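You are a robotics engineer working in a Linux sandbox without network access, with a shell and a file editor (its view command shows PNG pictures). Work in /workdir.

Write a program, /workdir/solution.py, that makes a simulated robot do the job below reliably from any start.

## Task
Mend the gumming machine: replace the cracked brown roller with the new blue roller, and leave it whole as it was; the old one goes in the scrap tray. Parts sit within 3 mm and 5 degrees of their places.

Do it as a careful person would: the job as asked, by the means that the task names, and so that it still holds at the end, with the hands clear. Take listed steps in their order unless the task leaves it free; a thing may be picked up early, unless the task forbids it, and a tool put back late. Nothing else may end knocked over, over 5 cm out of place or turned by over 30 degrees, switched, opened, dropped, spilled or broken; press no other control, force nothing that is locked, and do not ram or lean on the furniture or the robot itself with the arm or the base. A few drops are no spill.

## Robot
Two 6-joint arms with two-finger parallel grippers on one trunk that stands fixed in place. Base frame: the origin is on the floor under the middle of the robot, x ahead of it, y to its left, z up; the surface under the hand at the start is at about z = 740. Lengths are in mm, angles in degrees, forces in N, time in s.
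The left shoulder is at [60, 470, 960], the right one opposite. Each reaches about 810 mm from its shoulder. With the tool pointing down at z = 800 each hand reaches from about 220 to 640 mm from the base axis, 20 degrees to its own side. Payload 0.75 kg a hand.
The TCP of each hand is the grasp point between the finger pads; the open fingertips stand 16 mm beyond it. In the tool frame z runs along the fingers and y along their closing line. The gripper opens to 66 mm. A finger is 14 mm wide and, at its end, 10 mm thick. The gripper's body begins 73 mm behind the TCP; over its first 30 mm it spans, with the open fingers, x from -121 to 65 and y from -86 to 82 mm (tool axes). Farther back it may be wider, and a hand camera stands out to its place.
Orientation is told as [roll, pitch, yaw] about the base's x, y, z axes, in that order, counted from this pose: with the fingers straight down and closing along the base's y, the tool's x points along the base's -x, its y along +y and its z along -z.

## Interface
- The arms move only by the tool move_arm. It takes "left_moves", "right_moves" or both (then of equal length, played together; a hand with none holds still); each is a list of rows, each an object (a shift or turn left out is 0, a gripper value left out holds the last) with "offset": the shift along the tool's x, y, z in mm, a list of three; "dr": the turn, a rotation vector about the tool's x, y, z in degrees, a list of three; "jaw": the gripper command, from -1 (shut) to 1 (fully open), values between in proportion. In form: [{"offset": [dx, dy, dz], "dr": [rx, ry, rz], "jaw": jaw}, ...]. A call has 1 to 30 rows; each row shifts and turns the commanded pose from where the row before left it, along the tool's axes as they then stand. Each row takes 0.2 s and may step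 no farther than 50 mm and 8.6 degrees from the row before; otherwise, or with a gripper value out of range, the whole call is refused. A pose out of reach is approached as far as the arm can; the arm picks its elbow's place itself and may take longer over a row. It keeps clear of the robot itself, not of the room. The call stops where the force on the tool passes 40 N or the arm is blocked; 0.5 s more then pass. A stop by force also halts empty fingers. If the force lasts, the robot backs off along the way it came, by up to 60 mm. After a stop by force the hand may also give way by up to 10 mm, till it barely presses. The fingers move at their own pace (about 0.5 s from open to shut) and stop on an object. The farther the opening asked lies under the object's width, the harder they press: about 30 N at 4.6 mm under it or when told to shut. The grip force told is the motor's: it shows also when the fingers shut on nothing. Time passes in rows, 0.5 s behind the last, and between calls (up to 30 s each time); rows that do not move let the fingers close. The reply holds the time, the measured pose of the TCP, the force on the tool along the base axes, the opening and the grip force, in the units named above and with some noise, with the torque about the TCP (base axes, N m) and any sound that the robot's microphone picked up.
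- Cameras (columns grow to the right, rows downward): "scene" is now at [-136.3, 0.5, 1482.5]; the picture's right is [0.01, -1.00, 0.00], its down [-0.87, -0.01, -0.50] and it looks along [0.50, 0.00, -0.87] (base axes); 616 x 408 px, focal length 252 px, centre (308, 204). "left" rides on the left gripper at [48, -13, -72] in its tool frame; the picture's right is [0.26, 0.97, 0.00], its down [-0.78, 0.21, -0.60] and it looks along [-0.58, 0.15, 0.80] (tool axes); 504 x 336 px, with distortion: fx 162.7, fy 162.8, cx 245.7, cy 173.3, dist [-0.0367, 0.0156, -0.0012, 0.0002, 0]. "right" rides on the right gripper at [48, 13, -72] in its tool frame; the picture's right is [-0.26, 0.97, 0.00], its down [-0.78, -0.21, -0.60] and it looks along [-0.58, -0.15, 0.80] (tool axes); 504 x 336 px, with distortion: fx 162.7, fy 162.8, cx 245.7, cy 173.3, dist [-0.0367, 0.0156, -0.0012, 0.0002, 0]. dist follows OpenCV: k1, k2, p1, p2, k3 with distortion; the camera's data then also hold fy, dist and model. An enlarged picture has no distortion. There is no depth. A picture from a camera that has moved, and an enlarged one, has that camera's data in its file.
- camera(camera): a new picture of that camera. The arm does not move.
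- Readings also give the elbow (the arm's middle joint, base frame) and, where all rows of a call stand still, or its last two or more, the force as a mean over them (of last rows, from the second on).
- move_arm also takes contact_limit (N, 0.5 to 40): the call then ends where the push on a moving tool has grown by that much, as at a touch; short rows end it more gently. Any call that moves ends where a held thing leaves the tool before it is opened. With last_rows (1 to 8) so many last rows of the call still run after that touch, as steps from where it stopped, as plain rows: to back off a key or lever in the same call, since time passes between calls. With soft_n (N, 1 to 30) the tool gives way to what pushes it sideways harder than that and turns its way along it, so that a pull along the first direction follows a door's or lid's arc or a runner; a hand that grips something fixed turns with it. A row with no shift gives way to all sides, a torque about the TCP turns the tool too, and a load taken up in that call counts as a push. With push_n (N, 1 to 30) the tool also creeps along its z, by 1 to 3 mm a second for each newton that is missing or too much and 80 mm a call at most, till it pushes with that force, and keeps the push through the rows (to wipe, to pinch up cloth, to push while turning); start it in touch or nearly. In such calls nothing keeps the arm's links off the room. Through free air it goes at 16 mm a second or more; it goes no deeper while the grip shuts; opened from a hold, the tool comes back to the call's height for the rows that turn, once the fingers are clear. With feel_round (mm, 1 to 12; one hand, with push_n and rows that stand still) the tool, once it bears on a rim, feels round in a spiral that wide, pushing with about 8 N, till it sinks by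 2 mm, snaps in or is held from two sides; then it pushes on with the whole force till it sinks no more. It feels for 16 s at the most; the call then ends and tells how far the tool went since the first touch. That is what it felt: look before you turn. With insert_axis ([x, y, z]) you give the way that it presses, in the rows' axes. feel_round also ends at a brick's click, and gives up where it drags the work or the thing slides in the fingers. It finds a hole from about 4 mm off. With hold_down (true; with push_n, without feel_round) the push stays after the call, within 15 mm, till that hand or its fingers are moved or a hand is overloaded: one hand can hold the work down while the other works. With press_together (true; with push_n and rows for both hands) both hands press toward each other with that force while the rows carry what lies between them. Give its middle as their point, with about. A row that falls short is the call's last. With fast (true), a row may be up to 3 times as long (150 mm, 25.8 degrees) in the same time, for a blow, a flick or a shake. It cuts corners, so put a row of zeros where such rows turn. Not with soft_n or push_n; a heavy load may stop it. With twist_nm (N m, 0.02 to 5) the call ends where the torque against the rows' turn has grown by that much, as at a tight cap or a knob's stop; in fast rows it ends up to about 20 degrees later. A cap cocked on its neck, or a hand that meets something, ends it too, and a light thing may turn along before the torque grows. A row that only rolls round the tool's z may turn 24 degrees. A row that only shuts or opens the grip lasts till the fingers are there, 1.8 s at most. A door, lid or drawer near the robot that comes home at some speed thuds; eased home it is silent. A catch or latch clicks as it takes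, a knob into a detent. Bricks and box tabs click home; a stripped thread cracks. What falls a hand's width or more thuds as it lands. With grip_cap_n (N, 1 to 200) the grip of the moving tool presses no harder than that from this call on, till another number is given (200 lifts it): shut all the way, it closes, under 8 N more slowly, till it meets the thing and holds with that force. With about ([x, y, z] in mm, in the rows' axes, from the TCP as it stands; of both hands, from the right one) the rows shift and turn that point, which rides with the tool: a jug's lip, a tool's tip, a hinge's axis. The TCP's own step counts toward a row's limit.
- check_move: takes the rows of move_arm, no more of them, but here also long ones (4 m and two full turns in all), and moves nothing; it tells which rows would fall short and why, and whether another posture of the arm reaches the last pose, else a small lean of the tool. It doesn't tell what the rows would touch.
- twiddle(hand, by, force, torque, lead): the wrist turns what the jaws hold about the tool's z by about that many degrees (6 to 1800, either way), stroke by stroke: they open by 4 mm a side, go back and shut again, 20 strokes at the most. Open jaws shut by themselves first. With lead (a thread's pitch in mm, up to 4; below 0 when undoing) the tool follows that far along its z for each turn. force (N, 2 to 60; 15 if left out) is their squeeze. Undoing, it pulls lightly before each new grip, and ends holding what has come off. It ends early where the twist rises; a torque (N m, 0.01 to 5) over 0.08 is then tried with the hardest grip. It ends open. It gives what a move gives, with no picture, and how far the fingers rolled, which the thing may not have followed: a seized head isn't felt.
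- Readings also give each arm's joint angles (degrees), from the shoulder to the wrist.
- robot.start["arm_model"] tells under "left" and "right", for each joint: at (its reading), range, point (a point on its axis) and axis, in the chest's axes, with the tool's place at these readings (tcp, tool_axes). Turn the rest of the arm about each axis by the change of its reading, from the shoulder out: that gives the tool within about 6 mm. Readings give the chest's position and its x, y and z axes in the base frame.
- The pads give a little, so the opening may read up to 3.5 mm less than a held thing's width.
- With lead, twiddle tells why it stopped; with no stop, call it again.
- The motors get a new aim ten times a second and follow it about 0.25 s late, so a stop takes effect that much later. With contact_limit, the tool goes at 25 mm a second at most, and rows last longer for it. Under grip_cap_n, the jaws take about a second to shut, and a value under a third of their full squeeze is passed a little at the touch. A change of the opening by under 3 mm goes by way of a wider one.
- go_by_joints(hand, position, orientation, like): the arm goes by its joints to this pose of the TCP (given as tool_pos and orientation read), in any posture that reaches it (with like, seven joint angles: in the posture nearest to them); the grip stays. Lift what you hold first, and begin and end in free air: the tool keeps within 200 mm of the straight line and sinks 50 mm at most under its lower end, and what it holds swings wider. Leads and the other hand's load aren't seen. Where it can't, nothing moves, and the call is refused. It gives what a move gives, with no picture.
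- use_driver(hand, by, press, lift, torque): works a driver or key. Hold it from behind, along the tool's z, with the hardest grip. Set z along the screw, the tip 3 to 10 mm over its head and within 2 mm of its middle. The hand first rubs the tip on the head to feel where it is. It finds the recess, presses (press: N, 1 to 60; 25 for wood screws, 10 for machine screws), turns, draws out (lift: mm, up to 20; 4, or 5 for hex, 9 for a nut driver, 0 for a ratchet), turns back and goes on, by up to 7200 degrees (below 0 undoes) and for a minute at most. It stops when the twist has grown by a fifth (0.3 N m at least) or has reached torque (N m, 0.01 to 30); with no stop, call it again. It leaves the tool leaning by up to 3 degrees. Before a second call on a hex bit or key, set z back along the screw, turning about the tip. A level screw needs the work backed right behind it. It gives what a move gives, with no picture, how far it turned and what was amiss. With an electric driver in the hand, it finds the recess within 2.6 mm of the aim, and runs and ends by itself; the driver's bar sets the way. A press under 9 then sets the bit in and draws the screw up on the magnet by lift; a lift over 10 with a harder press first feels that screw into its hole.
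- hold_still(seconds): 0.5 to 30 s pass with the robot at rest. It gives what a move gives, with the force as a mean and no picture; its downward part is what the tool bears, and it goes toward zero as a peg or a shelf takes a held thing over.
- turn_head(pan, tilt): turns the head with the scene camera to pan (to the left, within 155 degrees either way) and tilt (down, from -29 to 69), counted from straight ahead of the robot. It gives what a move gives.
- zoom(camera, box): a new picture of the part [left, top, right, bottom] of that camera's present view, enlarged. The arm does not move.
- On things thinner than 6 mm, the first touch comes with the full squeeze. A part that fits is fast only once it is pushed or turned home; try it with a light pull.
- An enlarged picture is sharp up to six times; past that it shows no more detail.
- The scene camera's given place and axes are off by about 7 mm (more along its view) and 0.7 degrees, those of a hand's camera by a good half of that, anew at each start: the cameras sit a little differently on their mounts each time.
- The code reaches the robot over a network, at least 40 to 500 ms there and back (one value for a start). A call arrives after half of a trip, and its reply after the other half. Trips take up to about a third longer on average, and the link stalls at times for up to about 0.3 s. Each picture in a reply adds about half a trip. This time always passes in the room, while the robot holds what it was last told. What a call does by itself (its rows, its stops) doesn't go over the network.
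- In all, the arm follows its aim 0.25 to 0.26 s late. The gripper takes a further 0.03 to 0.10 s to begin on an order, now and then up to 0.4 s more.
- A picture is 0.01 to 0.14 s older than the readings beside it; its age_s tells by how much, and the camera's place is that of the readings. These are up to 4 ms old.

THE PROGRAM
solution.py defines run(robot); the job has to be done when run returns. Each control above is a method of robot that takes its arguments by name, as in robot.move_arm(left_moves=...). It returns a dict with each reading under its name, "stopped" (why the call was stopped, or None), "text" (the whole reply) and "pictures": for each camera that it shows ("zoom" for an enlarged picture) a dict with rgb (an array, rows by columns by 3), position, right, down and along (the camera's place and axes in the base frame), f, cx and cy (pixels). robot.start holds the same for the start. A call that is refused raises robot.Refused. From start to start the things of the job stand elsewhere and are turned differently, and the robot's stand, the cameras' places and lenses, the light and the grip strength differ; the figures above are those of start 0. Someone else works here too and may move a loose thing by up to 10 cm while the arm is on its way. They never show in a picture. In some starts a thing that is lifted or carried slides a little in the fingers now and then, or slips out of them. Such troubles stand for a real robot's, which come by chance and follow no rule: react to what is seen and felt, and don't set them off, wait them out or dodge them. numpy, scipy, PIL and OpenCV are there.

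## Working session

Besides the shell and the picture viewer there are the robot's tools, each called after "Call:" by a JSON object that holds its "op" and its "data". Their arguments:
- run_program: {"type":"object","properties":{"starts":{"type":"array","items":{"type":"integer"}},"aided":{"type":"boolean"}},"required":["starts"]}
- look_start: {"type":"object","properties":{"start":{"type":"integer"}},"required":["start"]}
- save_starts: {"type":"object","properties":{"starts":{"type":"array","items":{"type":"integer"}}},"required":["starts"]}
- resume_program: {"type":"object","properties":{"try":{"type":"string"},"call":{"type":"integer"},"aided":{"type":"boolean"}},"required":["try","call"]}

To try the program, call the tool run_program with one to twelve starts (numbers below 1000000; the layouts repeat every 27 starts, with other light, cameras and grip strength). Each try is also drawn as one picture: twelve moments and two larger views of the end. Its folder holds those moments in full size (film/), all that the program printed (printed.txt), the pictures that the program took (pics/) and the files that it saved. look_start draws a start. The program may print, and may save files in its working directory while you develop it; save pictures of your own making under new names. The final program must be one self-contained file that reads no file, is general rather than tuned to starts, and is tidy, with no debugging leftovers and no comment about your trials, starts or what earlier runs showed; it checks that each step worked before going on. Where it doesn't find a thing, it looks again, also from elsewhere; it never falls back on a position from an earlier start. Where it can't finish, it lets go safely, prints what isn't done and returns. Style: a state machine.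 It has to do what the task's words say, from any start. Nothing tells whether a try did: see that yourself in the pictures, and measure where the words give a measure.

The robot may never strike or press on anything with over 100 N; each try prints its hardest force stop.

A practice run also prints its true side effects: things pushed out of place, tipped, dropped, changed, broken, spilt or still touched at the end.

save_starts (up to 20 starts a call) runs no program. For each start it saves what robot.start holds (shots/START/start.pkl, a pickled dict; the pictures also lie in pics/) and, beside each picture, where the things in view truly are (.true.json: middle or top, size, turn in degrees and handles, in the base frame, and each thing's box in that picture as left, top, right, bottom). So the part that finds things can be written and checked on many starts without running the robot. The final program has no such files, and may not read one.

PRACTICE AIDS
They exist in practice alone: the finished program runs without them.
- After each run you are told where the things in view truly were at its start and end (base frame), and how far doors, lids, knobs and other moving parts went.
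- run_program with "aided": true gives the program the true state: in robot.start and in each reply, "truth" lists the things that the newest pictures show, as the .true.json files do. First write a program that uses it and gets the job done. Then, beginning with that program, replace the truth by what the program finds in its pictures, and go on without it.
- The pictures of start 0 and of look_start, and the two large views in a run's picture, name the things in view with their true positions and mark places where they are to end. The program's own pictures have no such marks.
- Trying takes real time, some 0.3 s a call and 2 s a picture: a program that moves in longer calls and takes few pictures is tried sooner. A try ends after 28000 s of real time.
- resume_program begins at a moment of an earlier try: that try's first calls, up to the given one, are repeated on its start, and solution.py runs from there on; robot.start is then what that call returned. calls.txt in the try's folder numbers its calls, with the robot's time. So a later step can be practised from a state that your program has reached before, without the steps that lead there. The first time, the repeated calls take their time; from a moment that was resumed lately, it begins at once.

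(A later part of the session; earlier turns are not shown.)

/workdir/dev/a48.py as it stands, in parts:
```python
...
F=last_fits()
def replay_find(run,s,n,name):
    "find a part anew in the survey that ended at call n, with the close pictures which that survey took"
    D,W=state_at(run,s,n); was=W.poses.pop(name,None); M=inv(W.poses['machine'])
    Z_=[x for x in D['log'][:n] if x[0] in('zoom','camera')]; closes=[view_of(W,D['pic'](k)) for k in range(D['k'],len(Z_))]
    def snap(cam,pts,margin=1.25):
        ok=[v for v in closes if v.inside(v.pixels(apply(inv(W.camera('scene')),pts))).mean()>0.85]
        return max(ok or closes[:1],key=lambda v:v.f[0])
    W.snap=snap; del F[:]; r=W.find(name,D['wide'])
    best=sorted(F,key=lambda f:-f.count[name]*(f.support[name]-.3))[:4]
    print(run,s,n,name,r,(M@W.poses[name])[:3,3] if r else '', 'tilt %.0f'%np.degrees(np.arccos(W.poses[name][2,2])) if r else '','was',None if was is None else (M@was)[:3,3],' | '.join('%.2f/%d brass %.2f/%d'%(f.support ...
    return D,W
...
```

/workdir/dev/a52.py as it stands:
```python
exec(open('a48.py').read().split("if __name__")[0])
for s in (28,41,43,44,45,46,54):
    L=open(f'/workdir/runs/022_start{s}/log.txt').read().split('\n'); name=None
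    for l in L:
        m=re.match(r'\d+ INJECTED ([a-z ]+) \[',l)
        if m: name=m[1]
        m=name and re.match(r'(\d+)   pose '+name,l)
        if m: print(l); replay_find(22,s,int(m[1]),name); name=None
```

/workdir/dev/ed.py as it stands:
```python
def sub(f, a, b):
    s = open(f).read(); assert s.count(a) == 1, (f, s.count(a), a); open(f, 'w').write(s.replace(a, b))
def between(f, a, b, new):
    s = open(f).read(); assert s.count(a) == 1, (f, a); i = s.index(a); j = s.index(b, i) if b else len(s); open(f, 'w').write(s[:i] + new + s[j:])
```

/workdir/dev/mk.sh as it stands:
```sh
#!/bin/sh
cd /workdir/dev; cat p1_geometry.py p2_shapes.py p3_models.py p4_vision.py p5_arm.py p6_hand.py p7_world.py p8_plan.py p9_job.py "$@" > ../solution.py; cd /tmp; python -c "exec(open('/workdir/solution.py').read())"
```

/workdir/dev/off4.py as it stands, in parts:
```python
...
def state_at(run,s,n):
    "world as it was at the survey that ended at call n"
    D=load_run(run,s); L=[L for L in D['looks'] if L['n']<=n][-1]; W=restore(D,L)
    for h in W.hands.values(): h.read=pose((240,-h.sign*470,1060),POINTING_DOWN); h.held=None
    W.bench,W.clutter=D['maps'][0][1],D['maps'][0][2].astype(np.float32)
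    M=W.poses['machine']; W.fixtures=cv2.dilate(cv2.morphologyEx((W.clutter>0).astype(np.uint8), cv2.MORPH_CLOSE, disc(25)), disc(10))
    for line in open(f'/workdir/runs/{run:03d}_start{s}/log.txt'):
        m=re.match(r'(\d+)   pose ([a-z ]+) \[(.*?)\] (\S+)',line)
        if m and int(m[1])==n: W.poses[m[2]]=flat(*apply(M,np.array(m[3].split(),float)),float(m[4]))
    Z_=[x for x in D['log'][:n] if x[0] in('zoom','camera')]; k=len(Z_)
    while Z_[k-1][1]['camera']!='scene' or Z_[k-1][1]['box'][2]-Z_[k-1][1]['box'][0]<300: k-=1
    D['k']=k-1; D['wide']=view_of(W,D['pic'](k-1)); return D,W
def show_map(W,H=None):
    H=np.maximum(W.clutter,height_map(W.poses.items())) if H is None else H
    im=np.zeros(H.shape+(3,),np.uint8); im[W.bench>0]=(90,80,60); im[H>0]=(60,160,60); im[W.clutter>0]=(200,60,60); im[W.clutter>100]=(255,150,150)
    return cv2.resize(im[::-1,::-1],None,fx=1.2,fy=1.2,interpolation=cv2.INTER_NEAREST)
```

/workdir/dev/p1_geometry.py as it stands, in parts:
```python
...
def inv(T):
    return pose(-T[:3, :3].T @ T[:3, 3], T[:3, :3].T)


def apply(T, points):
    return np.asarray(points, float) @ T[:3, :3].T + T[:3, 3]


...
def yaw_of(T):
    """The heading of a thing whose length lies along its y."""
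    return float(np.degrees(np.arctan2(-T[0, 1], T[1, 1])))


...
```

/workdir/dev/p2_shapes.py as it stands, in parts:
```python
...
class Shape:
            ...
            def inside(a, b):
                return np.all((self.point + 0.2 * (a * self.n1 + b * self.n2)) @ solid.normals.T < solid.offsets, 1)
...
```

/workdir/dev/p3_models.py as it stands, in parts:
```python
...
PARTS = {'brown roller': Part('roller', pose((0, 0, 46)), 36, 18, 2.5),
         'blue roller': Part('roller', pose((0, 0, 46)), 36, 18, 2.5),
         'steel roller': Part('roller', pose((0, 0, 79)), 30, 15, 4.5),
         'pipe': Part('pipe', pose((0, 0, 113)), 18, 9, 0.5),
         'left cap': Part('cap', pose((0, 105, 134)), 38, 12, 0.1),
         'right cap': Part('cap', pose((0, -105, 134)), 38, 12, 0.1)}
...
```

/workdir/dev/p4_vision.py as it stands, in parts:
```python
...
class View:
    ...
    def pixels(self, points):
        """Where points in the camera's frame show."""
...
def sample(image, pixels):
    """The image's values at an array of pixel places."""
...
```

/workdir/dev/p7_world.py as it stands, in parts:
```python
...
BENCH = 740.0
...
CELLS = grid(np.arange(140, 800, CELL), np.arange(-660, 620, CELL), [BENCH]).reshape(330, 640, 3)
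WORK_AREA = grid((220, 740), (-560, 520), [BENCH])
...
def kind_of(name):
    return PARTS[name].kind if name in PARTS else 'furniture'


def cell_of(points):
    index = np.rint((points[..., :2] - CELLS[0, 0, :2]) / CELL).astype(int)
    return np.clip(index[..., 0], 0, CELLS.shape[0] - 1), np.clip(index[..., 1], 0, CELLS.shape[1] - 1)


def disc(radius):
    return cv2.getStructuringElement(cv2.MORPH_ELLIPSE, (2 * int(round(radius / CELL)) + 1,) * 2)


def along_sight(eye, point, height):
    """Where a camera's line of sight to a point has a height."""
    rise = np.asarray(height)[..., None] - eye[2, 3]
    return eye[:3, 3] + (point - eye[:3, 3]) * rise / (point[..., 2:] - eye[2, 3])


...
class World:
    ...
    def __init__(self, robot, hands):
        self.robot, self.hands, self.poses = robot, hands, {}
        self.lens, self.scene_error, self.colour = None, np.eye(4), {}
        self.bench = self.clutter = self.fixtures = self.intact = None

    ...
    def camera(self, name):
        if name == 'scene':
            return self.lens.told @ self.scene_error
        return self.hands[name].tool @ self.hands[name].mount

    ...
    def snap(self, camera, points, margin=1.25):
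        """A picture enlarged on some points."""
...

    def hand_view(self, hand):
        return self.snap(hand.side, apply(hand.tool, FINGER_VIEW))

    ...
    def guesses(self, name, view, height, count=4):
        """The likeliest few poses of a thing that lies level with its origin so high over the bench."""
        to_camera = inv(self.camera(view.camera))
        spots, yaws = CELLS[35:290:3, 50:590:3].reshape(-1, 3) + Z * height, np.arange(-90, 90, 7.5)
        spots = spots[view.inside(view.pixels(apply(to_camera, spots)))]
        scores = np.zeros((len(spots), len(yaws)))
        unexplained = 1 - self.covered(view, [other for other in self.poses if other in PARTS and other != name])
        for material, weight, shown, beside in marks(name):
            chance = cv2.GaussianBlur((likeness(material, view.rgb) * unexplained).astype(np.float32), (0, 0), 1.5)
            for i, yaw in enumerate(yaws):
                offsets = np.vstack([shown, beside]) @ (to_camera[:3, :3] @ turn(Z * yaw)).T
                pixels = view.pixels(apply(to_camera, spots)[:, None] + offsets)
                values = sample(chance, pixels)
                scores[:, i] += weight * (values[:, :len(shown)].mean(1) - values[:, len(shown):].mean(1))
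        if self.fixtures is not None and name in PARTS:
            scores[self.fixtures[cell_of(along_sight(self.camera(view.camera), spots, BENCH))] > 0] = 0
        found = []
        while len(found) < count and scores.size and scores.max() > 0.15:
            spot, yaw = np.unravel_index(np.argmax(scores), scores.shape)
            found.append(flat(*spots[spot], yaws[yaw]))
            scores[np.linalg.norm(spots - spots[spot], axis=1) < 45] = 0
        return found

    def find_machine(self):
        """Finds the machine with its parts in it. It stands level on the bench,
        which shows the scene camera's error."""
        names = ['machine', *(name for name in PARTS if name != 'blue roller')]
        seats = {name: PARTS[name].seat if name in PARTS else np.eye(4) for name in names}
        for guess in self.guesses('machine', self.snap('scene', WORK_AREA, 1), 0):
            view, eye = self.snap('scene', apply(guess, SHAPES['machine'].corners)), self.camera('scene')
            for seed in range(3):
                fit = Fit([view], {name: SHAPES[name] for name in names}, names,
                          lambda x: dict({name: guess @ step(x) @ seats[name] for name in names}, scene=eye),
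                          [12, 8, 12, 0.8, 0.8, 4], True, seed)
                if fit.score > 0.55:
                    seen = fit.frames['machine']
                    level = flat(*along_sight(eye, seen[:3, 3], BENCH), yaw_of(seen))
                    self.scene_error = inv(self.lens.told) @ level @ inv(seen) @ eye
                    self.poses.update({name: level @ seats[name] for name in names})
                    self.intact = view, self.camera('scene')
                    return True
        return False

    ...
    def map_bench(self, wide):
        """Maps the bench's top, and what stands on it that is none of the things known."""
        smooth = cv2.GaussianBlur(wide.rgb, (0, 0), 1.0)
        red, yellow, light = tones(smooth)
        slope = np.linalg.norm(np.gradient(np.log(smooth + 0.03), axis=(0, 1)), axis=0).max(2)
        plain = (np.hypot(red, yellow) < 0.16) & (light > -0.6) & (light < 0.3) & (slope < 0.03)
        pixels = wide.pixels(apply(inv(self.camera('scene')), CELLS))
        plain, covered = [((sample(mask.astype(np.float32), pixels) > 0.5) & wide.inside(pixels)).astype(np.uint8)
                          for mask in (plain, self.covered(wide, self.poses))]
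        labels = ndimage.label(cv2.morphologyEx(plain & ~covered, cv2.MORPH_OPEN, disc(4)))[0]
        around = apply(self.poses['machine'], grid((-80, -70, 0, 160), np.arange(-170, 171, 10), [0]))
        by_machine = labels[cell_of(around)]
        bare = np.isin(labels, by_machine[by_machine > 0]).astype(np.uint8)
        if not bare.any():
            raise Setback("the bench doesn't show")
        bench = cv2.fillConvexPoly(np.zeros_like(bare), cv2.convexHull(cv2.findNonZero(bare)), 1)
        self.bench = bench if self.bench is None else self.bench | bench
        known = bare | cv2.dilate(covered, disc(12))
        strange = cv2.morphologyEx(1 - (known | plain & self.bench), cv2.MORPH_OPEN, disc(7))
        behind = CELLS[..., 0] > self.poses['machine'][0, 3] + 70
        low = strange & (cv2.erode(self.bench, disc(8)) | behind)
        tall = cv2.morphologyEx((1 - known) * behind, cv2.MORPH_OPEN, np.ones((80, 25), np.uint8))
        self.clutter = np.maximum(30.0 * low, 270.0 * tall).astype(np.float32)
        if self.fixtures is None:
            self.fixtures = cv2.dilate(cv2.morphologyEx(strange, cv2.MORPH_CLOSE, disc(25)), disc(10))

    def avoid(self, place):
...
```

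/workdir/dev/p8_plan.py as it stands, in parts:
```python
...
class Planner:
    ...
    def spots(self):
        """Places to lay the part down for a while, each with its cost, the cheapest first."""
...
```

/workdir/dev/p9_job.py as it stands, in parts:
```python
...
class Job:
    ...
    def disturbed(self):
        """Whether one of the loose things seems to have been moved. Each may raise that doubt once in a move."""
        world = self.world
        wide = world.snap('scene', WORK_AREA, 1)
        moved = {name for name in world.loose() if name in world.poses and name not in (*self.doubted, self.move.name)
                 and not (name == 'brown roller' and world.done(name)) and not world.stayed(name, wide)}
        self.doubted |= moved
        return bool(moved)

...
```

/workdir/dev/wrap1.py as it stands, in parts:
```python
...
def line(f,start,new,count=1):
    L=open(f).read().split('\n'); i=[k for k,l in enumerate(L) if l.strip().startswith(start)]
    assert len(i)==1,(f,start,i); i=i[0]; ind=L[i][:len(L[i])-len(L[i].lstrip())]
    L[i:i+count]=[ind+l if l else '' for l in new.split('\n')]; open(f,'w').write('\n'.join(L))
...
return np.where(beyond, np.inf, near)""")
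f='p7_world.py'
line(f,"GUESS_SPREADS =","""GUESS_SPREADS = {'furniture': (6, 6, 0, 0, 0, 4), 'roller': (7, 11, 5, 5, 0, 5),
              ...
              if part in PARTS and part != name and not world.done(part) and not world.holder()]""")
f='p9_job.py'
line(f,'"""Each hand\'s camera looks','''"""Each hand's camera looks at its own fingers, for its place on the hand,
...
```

```bash
cd /workdir/dev; cat > a60.py <<'E'
exec(open('a48.py').read().split("if __name__")[0])
D,W=state_at(24,98,120); del W.poses['pipe']; M=inv(W.poses['machine'])
wide=D['wide']; im=np.clip(wide.rgb*[200,185,165],0,255).astype(np.uint8).copy()
for fx in (W.fixtures,None):
  W.fixtures=fx
  for g in W.guesses('pipe',wide,9,6):
    print((M@g)[:3,3],yaw_of(g)); p=wide.pixels(apply(inv(W.camera('scene'))@g,[Y*112,Y*-112])).astype(int); cv2.line(im,tuple(p[0]),tuple(p[1]),(255,0,255),1)
  print()
im=cv2.resize(im,None,fx=1.8,fy=1.8,interpolation=cv2.INTER_CUBIC)
mp=show_map(W); 
cv2.imwrite('../pics/a.png',im[...,::-1]); cv2.imwrite('../pics/b.png',mp[...,::-1])
E
python a60.py; cat p3_models.py
```

```text
[  50.6 -485.     9. ] -0.0
[ 90.2 -11.3   9. ] -0.0
[90.6 42.7  9. ] -0.0
[ 89.7 -71.3   9. ] 7.499999999999999
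[-29.7   1.7   9. ] -0.0
[-147.3 -465.5    9. ] -0.0

[  50.6 -473.     9. ] -0.0
[ 90.2 -11.3   9. ] -0.0
[90.6 42.7  9. ] -0.0
[-141.3 -471.5    9. ] -0.0
[ 89.7 -71.3   9. ] 7.499999999999999
[ -26.7 -388.4    9. ] 82.5



# ---------------------------------------------------------------- the things of the job (each with its length along y)

BOTH = (1, -1)
POST_TOP = 130.0
NOTCHES = (-75, 0, 75)


def machine():
    """The base, the gum pan and two slotted posts."""
    pan = [box('metal', -47, 47, -94, 94, 6, 8), *(box('metal', side * 45, side * 47, -94, 94, 6, 20) for side in BOTH),
           *(box('metal', -47, 47, end * 92, end * 94, 6, 20) for end in BOTH)]
    for solid in pan:
        solid.edges = []
    solids = [box('green', -55, 55, -139.5, 139.5, 0, 6, 0.8), *pan]
    post = [(11.75, 6), (32, 6), (32, POST_TOP - 4), (28, POST_TOP), (12.75, POST_TOP), (11.75, POST_TOP - 1)]
    for end in BOTH:
        solids.append(box('green', -8.75, 8.75, end * 97, end * 113, 6, 38))
        for side in BOTH:
            solids.append(prism('green', [(side * x, z) for x, z in post], end * 97, end * 113))
            solids.append(box('green', side * 8.75, side * 11.75, end * 97, end * 113, 6, 104))
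    return Shape(solids)


def roller(material, radius):
    solids = [cylinder(material, radius, -89.5, 89.5, 1.5)]
    for end in BOTH:
        solids += [cylinder('chrome', 11.5, end * 89.5, end * 93), cylinder('brass', 8, end * 93, end * 113),
                   cylinder('metal', 5, end * 113, end * 120)]
    return Shape(solids)


def pipe():
    solids = [cylinder('white', 9, -91.5, 91.5)]
    for end in BOTH:
        solids += [box('white', -14, 14, end * 91.5, end * 95.5, -9, 9),
                   box('white', -11, 11, end * 97, end * 113, -9, 9)]
    return Shape(solids)


def cap():
    return Shape([box('red', -19, 19, -12, 12, -4, 12, 2.5), box('red', -11.3, 11.3, -7, 7, -12, -4)], 3)


def roller_rest():
    solids = [box('wood', -115, 115, -85, 85, 0, 8)]
    for side, end in itertools.product(BOTH, BOTH):
        for block in ((4.5, 70.5, 59, 16), (79.5, 115, 115, 91)):
            solids.append(prism('wood', [(side * x, z) for x, z in zip(block, (8, 8, 21, 21))], end * 54, end * 66))
    return Shape(solids)


def tray():
    """The scrap tray. Only the long outer edges of its walls show well."""
    floor, walls = box('yellow', -61, 61, -141, 141, 0, 4), []
    for side in BOTH:
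        walls += [box('yellow', side * 60, side * 63, -133, 133, 0, 33.5),
                  box('yellow', -53, 53, side * 140, side * 143, 0, 33.5)]
    rings = np.array([[(62, 132, z), (63, 137, z), (57, 143, z), (52, 142, z)] for z in (0, 33.5)])
    corners = [loft('yellow', *(rings * (side, end, 1))) for side, end in itertools.product(BOTH, BOTH)]
    for solid in (floor, *corners):
        solid.edges = []
    for wall in walls:
        wall.edges = [edge for edge in wall.edges
                      if np.linalg.norm(edge[0] - edge[1]) > 50 and np.any(np.abs(edge[0][:2]) > (62, 142))]
    return Shape([floor, *corners, *walls])


SHAPES = {'machine': machine(), 'tray': tray(), 'rest': roller_rest(), 'brown roller': roller('brown', 18),
          'blue roller': roller('blue', 18), 'steel roller': roller('metal', 15), 'pipe': pipe(),
          'left cap': cap(), 'right cap': cap()}

# A part's kind, its place in the machine, its width between the pads, its middle's height over its foot, its weight.
Part = namedtuple('Part', 'kind seat width foot weight')
PARTS = {'brown roller': Part('roller', pose((0, 0, 46)), 36, 18, 2.5),
         'blue roller': Part('roller', pose((0, 0, 46)), 36, 18, 2.5),
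         'steel roller': Part('roller', pose((0, 0, 79)), 30, 15, 4.5),
         'pipe': Part('pipe', pose((0, 0, 113)), 18, 9, 0.5),
         'left cap': Part('cap', pose((0, 105, 134)), 38, 12, 0.1),
         'right cap': Part('cap', pose((0, -105, 134)), 38, 12, 0.1)}


def width_at(name, grip):
    """How wide a part is between the pads of a tool with this pose on it."""
    return 24 if PARTS[name].kind == 'cap' and abs(grip[0, 1]) < 0.7 else PARTS[name].width


def grid(xs, ys, zs):
    return np.array(list(itertools.product(xs, ys, zs)), float)


def marks(name):
    """What tells a thing from afar: materials, each with its weight, points that show it
    and points beside that don't."""
    if name == 'machine':
        return [('red', 0.5, grid([0], (-105, 105), [140]), grid((-50, 50), (-140, -70, 70, 140), [140])),
                ('green', 0.5, np.vstack([grid([-32], (-105, 105), (30, 70, 110)), grid([-45], (-127, 127), [6])]),
                 np.vstack([grid([-75], (-120, 0, 120), [0]), grid([-40], (-160, 160), [0])]))]
    if name in ('tray', 'rest'):
        material, x, y, z = ('yellow', 65, 145, 20) if name == 'tray' else ('wood', 115, 85, 8)
        xs, ys = np.linspace(15 - x, x - 15, 4), np.linspace(15 - y, y - 15, 4)
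        around = np.vstack([grid((-x - 22, x + 22), ys, [z]), grid(xs, (-y - 22, y + 22), [z])])
        return [(material, 1, grid(xs, ys, [z]), around)]
    if PARTS[name].kind == 'cap':
        around = np.vstack([grid((-34, 34), [0], [4]), grid((-14, 14), (-28, 28), [4])])
        return [('red', 1, grid((-8, 8), (-3, 3), [4]), around)]
    ys, beside = np.linspace(-78, 78, 7), PARTS[name].width * 0.6 + 10
    material = SHAPES[name].solids[0].material.replace('metal', 'white')
    around = np.vstack([grid((-beside, beside), ys, [0]), grid((-3, 3), (-132, 132), [0])])
    body = (material, 0.7, grid([0], ys, [0]), around)
    bushes = ('brass', 0.3, grid([0], (-103, 103), [0]), grid((-22, 22), (-103, 103), [0]))
    return [body] if name == 'pipe' else [body, bushes]


def finger_tip(side):
    """The last 30 mm of a finger as the hand's camera sees it; its pad lies at y = 0."""
    tip = loft('black', [(8, 0, 15.7), (-1.9, 0, 15.7), (-1.9, side * 1.5, 15.7), (8, side * 1.5, 15.7)],
               [(14, side * 3, -14), (-12.5, side * 3, -14), (-12.5, side * 15, -14), (14, side * 15, -14)])
    tip.edges = [(*edge[:5], False) for edge in tip.edges if max(edge[0][2], edge[1][2]) > 0]
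    return Shape([tip], 1.0)


def finger(side):
    shank = loft('black', [(14, side * 3, -14), (-12.5, side * 3, -14), (-12.5, side * 15, -14), (14, side * 15, -14)],
                 [(26, side * 12, -73), (-26, side * 12, -73), (-26, side * 45, -73), (26, side * 45, -73)])
    return Shape([finger_tip(side).solids[0], shank])


def gripper_body(sign):
    return Shape([box('black', -28, 28, -86, 86, -102, -73), box('black', -121, -28, -24, 24, -135, -80),
                  box('black', 42, 66, sign * 13 - 11, sign * 13 + 11, -90, -68),
                  box('black', -32, 32, -32, 32, -230, -102)])


FINGERS = {side: finger(side) for side in BOTH}
BODIES = {'left': gripper_body(-1), 'right': gripper_body(1)}
```

View /workdir/pics/a.png

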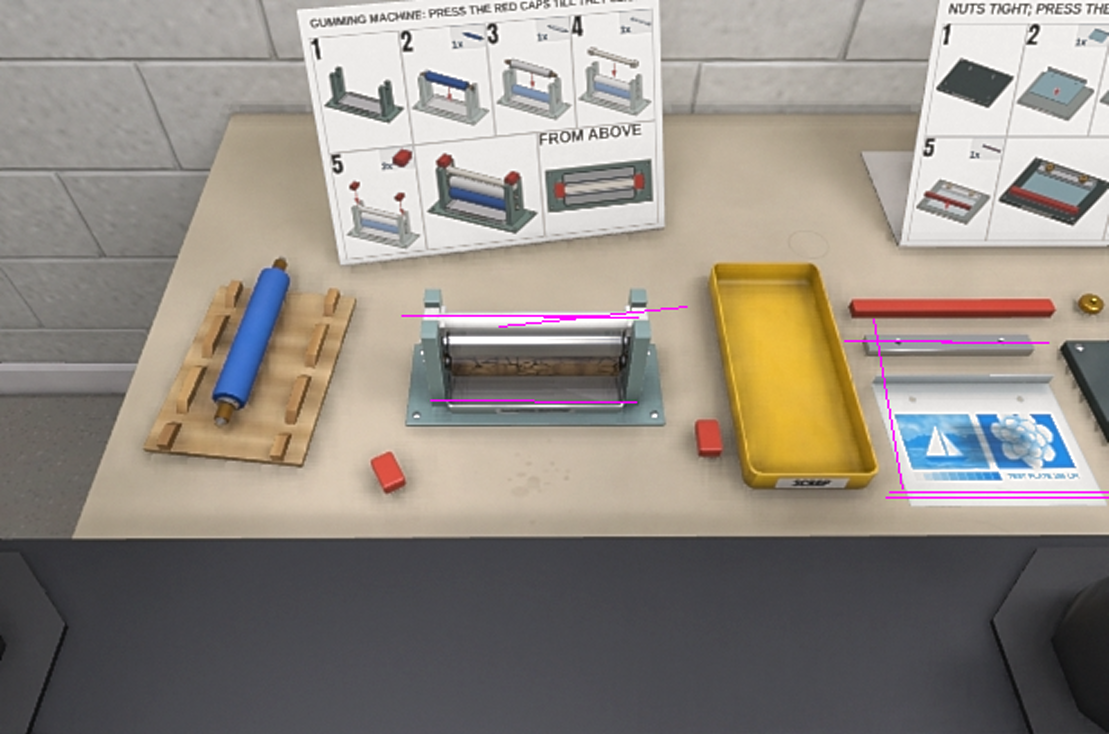

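```bash
cd /workdir/dev; cat > a61.py <<'E'
exec(open('a48.py').read().split("if __name__")[0])
def first_survey(run,s):
    for l in open(f'/workdir/runs/{run:03d}_start{s}/log.txt'):
        m=re.match(r'(\d+)   pose ',l)
        if m: return int(m[1])
cases=[(24,98,120)]
for s in (28,41,43,44,45,46,54):
    L=open(f'/workdir/runs/022_start{s}/log.txt').read().split('\n'); name=None
    for l in L:
        m=re.match(r'\d+ INJECTED ([a-z ]+) \[',l)
        if m: name=m[1]
        m=name and re.match(r'(\d+)   pose '+name,l)
        if m: cases.append((22,s,int(m[1]))); name=None
print(cases)
ims=[]
for run,s,n in cases[:12]:
    D0,W0=state_at(run,s,first_survey(run,s)); D,W=state_at(run,s,n)
    a,b=[cv2.GaussianBlur(d['wide'].rgb,(0,0),1.0) for d in (D0,D)]
    d=np.abs(a-b).max(2); print(run,s,n,np.percentile(d,[50,90,95]).round(3).tolist())
    im=np.clip(D['wide'].rgb*[200,185,165],0,255).astype(np.uint8)
    im[d<0.12]//=3
    ims.append(im[:320])
while len(ims)%3: ims.append(ims[0]*0)
cv2.imwrite('../pics/a.png',np.vstack([np.hstack(ims[i:i+3]) for i in range(0,len(ims),3)])[...,::-1])
E
python a61.py
```

```text
[(24, 98, 120), (22, 28, 121), (22, 41, 48), (22, 41, 556), (22, 43, 131), (22, 45, 124), (22, 46, 128), (22, 54, 47)]
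24 98 120 [0.005, 0.011, 0.014]
22 28 121 [0.005, 0.011, 0.015]
22 41 48 [0.006, 0.011, 0.012]
22 41 556 [0.01, 0.021, 0.051]
22 43 131 [0.007, 0.014, 0.021]
22 45 124 [0.017, 0.027, 0.031]
22 46 128 [0.018, 0.032, 0.036]
22 54 47 [0.004, 0.007, 0.009]
```

View /workdir/pics/a.png

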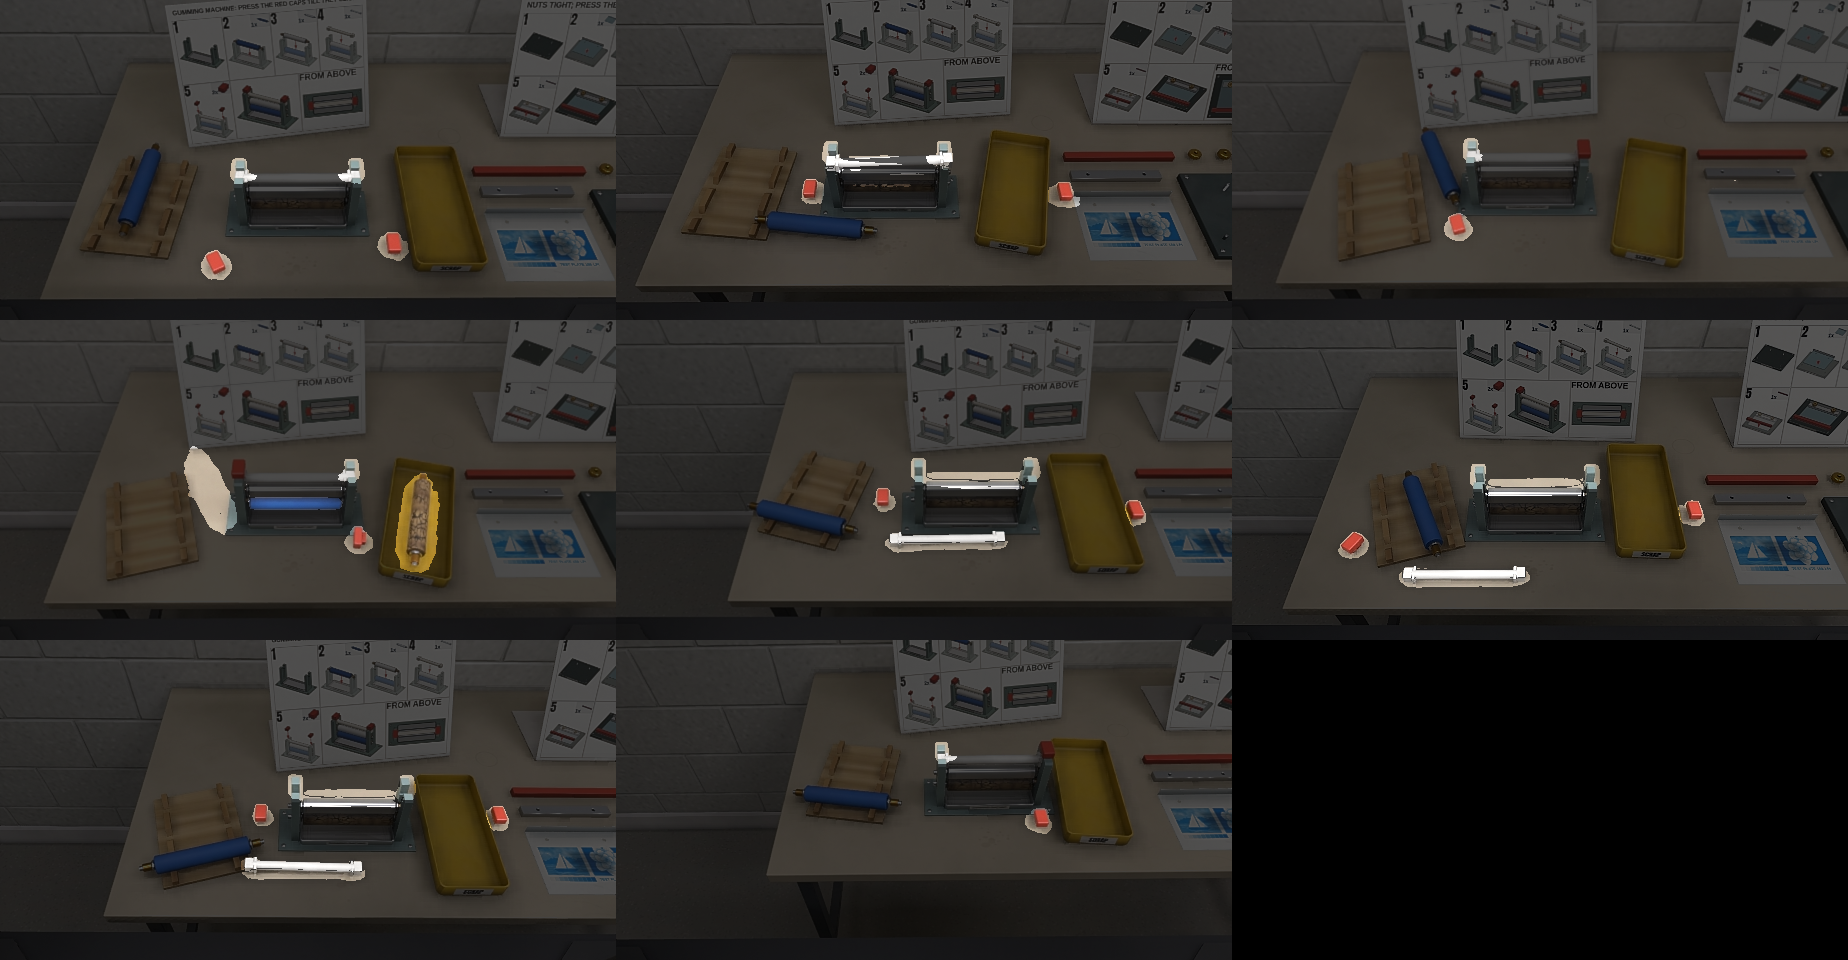

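```bash
cd /workdir/dev; cp p7_world.py /workdir/backup/p7_world_c9.py; cp p9_job.py /workdir/backup/p9_job_c9.py; cat > e1.py <<'E'
from ed import *
f='p7_world.py'
sub(f,"self.bench = self.clutter = self.fixtures = self.intact = None","self.bench = self.clutter = self.backdrop = self.unchanged = self.intact = None")
sub(f,'''    def hand_view(self, hand):''','''    def on_bench(self, mask, wide):
        """Marks the bench's cells at which some pixels of the scene camera's view point."""
        pixels = wide.pixels(apply(inv(self.camera('scene')), CELLS))
        return ((sample(mask.astype(np.float32), pixels) > 0.5) & wide.inside(pixels)).astype(np.uint8)

    def overview(self):
        """The scene camera's wide view. It also tells where a lost part can't be:
        where all looks as it first did, and none of the things of the job was then."""
        wide = self.snap('scene', WORK_AREA, 1)
        if self.backdrop is not None:
            same = np.abs(cv2.GaussianBlur(wide.rgb, (0, 0), 1.0) - self.backdrop).max(2) < 0.12
            self.unchanged = cv2.erode(self.on_bench(same, wide), disc(12))
        return wide

    def hand_view(self, hand):''')
sub(f,'''        if self.fixtures is not None and name in PARTS:
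            scores[self.fixtures[cell_of(along_sight(self.camera(view.camera), spots, BENCH))] > 0] = 0
''','''        if self.unchanged is not None and name in PARTS:
            lines = along_sight(self.camera(view.camera), spots[:, None], BENCH + np.arange(10, 150, 10.0))
            scores[self.unchanged[cell_of(along_sight(self.camera('scene'), lines, BENCH))].all(1)] = 0
''')
sub(f,"self.guesses('machine', self.snap('scene', WORK_AREA, 1), 0)","self.guesses('machine', self.overview(), 0)")
sub(f,'''        pixels = wide.pixels(apply(inv(self.camera('scene')), CELLS))
        plain, covered = [((sample(mask.astype(np.float32), pixels) > 0.5) & wide.inside(pixels)).astype(np.uint8)
                          for mask in (plain, self.covered(wide, self.poses))]
''','''        covered = self.covered(wide, self.poses)
        if self.backdrop is None and all(name in self.poses for name in PARTS):
            self.backdrop = np.where(covered[..., None], np.inf, smooth)
        plain, covered = self.on_bench(plain, wide), self.on_bench(covered, wide)
''')
sub(f,'''        if self.fixtures is None:
            self.fixtures = cv2.dilate(cv2.morphologyEx(strange, cv2.MORPH_CLOSE, disc(25)), disc(10))
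''','')
f='p9_job.py'
s=open(f).read(); print(s.count("world.snap('scene', WORK_AREA, 1)")); open(f,'w').write(s.replace("world.snap('scene', WORK_AREA, 1)","world.overview()"))
E
python e1.py; grep -n "fixtures" p*.py
python - <<'E'
s=open('/workdir/dev/off4.py').read()
s=s.replace("; W.fixtures=cv2.dilate(cv2.morphologyEx((W.clutter>0).astype(np.uint8), cv2.MORPH_CLOSE, disc(25)), disc(10))","")
open('/workdir/dev/off4.py','w').write(s)
s=open('/workdir/dev/a48.py').read()
s=s.replace("    D,W=state_at(run,s,n); was=","""    D0,W0=state_at(run,s,first_survey(run,s)); W0.map_bench(D0['wide'])
    D,W=state_at(run,s,n); W.backdrop=W0.backdrop; W.snap=lambda *a:D['wide']; W.overview(); was=""")
s=s.replace("def replay_find","""def first_survey(run,s):
    for l in open(f'/workdir/runs/{run:03d}_start{s}/log.txt'):
        m=re.match(r'(\\d+)   pose ',l)
        if m: return int(m[1])
def replay_find""")
s=s.replace("    W.snap=snap;","    print([(M@g)[:2,3].round().tolist() for g in W.guesses(name,D['wide'],{'roller':22,'pipe':9,'cap':12}[kind_of(name)])])\n    W.snap=snap;")
open('/workdir/dev/a48.py','w').write(s)
E
(python -c "
exec(open('a48.py').read().split('if __name__')[0])
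replay_find(24,98,120,'pipe')" &  python a52.py; wait)
```

```text
3
[[90.0, -11.0], [91.0, 43.0], [90.0, -71.0], [-30.0, 2.0]]
24 98 120 pipe True [ -0.3  -0.1 112.3] tilt 0 was [  34.3 -474.7   32.1] 0.71/53 brass 0.00/0 | 0.71/53 brass 0.00/0 | 0.73/49 brass 0.00/0 | 0.73/49 brass 0.00/0
121   pose pipe [ 10.8 -16.8  99.4] 30.4 err[ 36.8 -11.8 -39.6  28.3] tilt 47/0
[[96.0, -14.0], [96.0, 34.0], [96.0, -62.0], [90.0, 82.0]]
22 28 121 pipe True [-24.7  -4.8 138. ] tilt 0 was [ 10.8 -16.8  99.4] 0.75/186 brass 0.00/0 | 0.75/186 brass 0.00/0 | 0.75/186 brass 0.00/0 | 0.75/186 brass 0.00/0
48   pose left cap [-85.8 136.3  12. ] 19.5 err[0.2 1.3 0.  0.4]
[[-80.0, 137.0]]
22 41 48 left cap True [-85.8 136.3  12. ] tilt 0 was [-85.8 136.3  12. ] 0.60/36 brass 0.00/0 | 0.60/36 brass 0.00/0 | 0.45/48 brass 0.00/0 | 0.45/48 brass 0.00/0
556   pose right cap [ -68.9 -127.1   12. ] -7.1 err[ 2.1 -0.1 -3.  82.7] tilt 90/89
[[-68.0, -127.0]]
22 41 556 right cap True [ -68.9 -127.1   12. ] tilt 90 was [ -68.9 -127.1   12. ] 0.67/41 brass 0.00/0 | 0.67/41 brass 0.00/0 | 0.56/44 brass 0.00/0 | 0.56/44 brass 0.00/0
131   pose pipe [-72.3  48.3   8.8] 0.8 err[-0.3 -0.7 -0.2 -0.1]
[[-69.0, 42.0], [-69.0, 96.0], [-69.0, -6.0], [-27.0, 12.0]]
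22 43 131 pipe True [-72.3  48.3   8.8] tilt 0 was [-72.3  48.3   8.8] 0.80/173 brass 0.00/0 | 0.80/173 brass 0.00/0 | 0.81/168 brass 0.00/0 | 0.81/168 brass 0.00/0
124   pose pipe [-135.   131.3    8.6] 0.3 err[-0.   0.3 -0.4  0.3]
[[-136.0, 129.0], [-136.0, 189.0], [-136.0, 81.0], [-28.0, 15.0]]
22 45 124 pipe True [-135.   131.3    8.6] tilt 0 was [-135.   131.3    8.6] 0.92/164 brass 0.00/0 | 0.92/164 brass 0.00/0 | 0.91/166 brass 0.00/0 | 0.91/166 brass 0.00/0
128   pose pipe [-99.   88.5  12.4] -0.3 err[ 1.  -0.5 -1.6 -0.5] tilt 3/2
[[-96.0, 88.0], [-96.0, 40.0], [-90.0, 148.0], [-30.0, -14.0]]
22 46 128 pipe True [-99.   88.5  12.4] tilt 4 was [-99.   88.5  12.4] 0.88/172 brass 0.00/0 | 0.88/172 brass 0.00/0 | 0.88/171 brass 0.00/0 | 0.88/171 brass 0.00/0
47   pose left cap [ -77.  -103.8   12. ] -0.9 err[-0.   0.2  0.  -0.8]
[[-75.0, -107.0]]
22 54 47 left cap True [ -77.  -103.8   12. ] tilt 0 was [ -77.  -103.8   12. ] 0.84/46 brass 0.00/0 | 0.84/46 brass 0.00/0 | 0.62/65 brass 0.00/0 | 0.62/65 brass 0.00/0
```

```bash
cd /workdir/dev; ./mk.sh && python lint.py; ./mk.sh devlog.py; cat ev.sh lg.sh
```

```text
no docstring: ['place']
#!/bin/sh
# ev.sh run start : moves, setbacks and the poses of parts after setbacks
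python - "$@" <<'PY'
import sys,re
L=open('/workdir/runs/%03d_start%s/log.txt'%(int(sys.argv[1]),sys.argv[2])).read().split('\n')
lo=int(sys.argv[3]) if len(sys.argv)>3 else 0; name=None; show=False; out=[]
for l in L:
    l=re.sub(' +',' ',l)
    if not re.match(r'\d+ ',l) or int(l.split()[0])<lo: continue
    m=re.match(r'(\d+) move ([a-z ]+?) (left|right) cost (\S+) (take.*) \S+s$',l)
    if m: name=m[2]; out.append(('\n' if show else ' | ')+f'{m[1]} {name} {m[3][0].upper()} {m[4]}'+(' '+m[5]+'\n' if show else '')); show=False
    elif 'INJECTED' in l or 'SETBACK' in l and 'purpose' not in l: out.append('\n'+l[:95]); show=True
    elif show and name and re.match(r'\d+ pose '+name,l): out.append('\n'+l)
print(re.sub('\n+','\n',''.join(out)))
PY
#!/bin/sh
# lg.sh run start : the state lines of a log
grep -E "^[0-9]+ ([A-Z]| move)" /workdir/runs/$(printf %03d $1)_start$2/log.txt | sed -E "s/\('([a-z ]+)', '([a-z]+)'\)//; s/ +/ /g" | awk '/CHOOSE|SETBACK|STOP/{printf "\n"} /GRASP|LIFT|CARRY|RELEASE|HEARD|CHOOSE/{next} {printf "%s| ", $0}' | cut -c1-330
```

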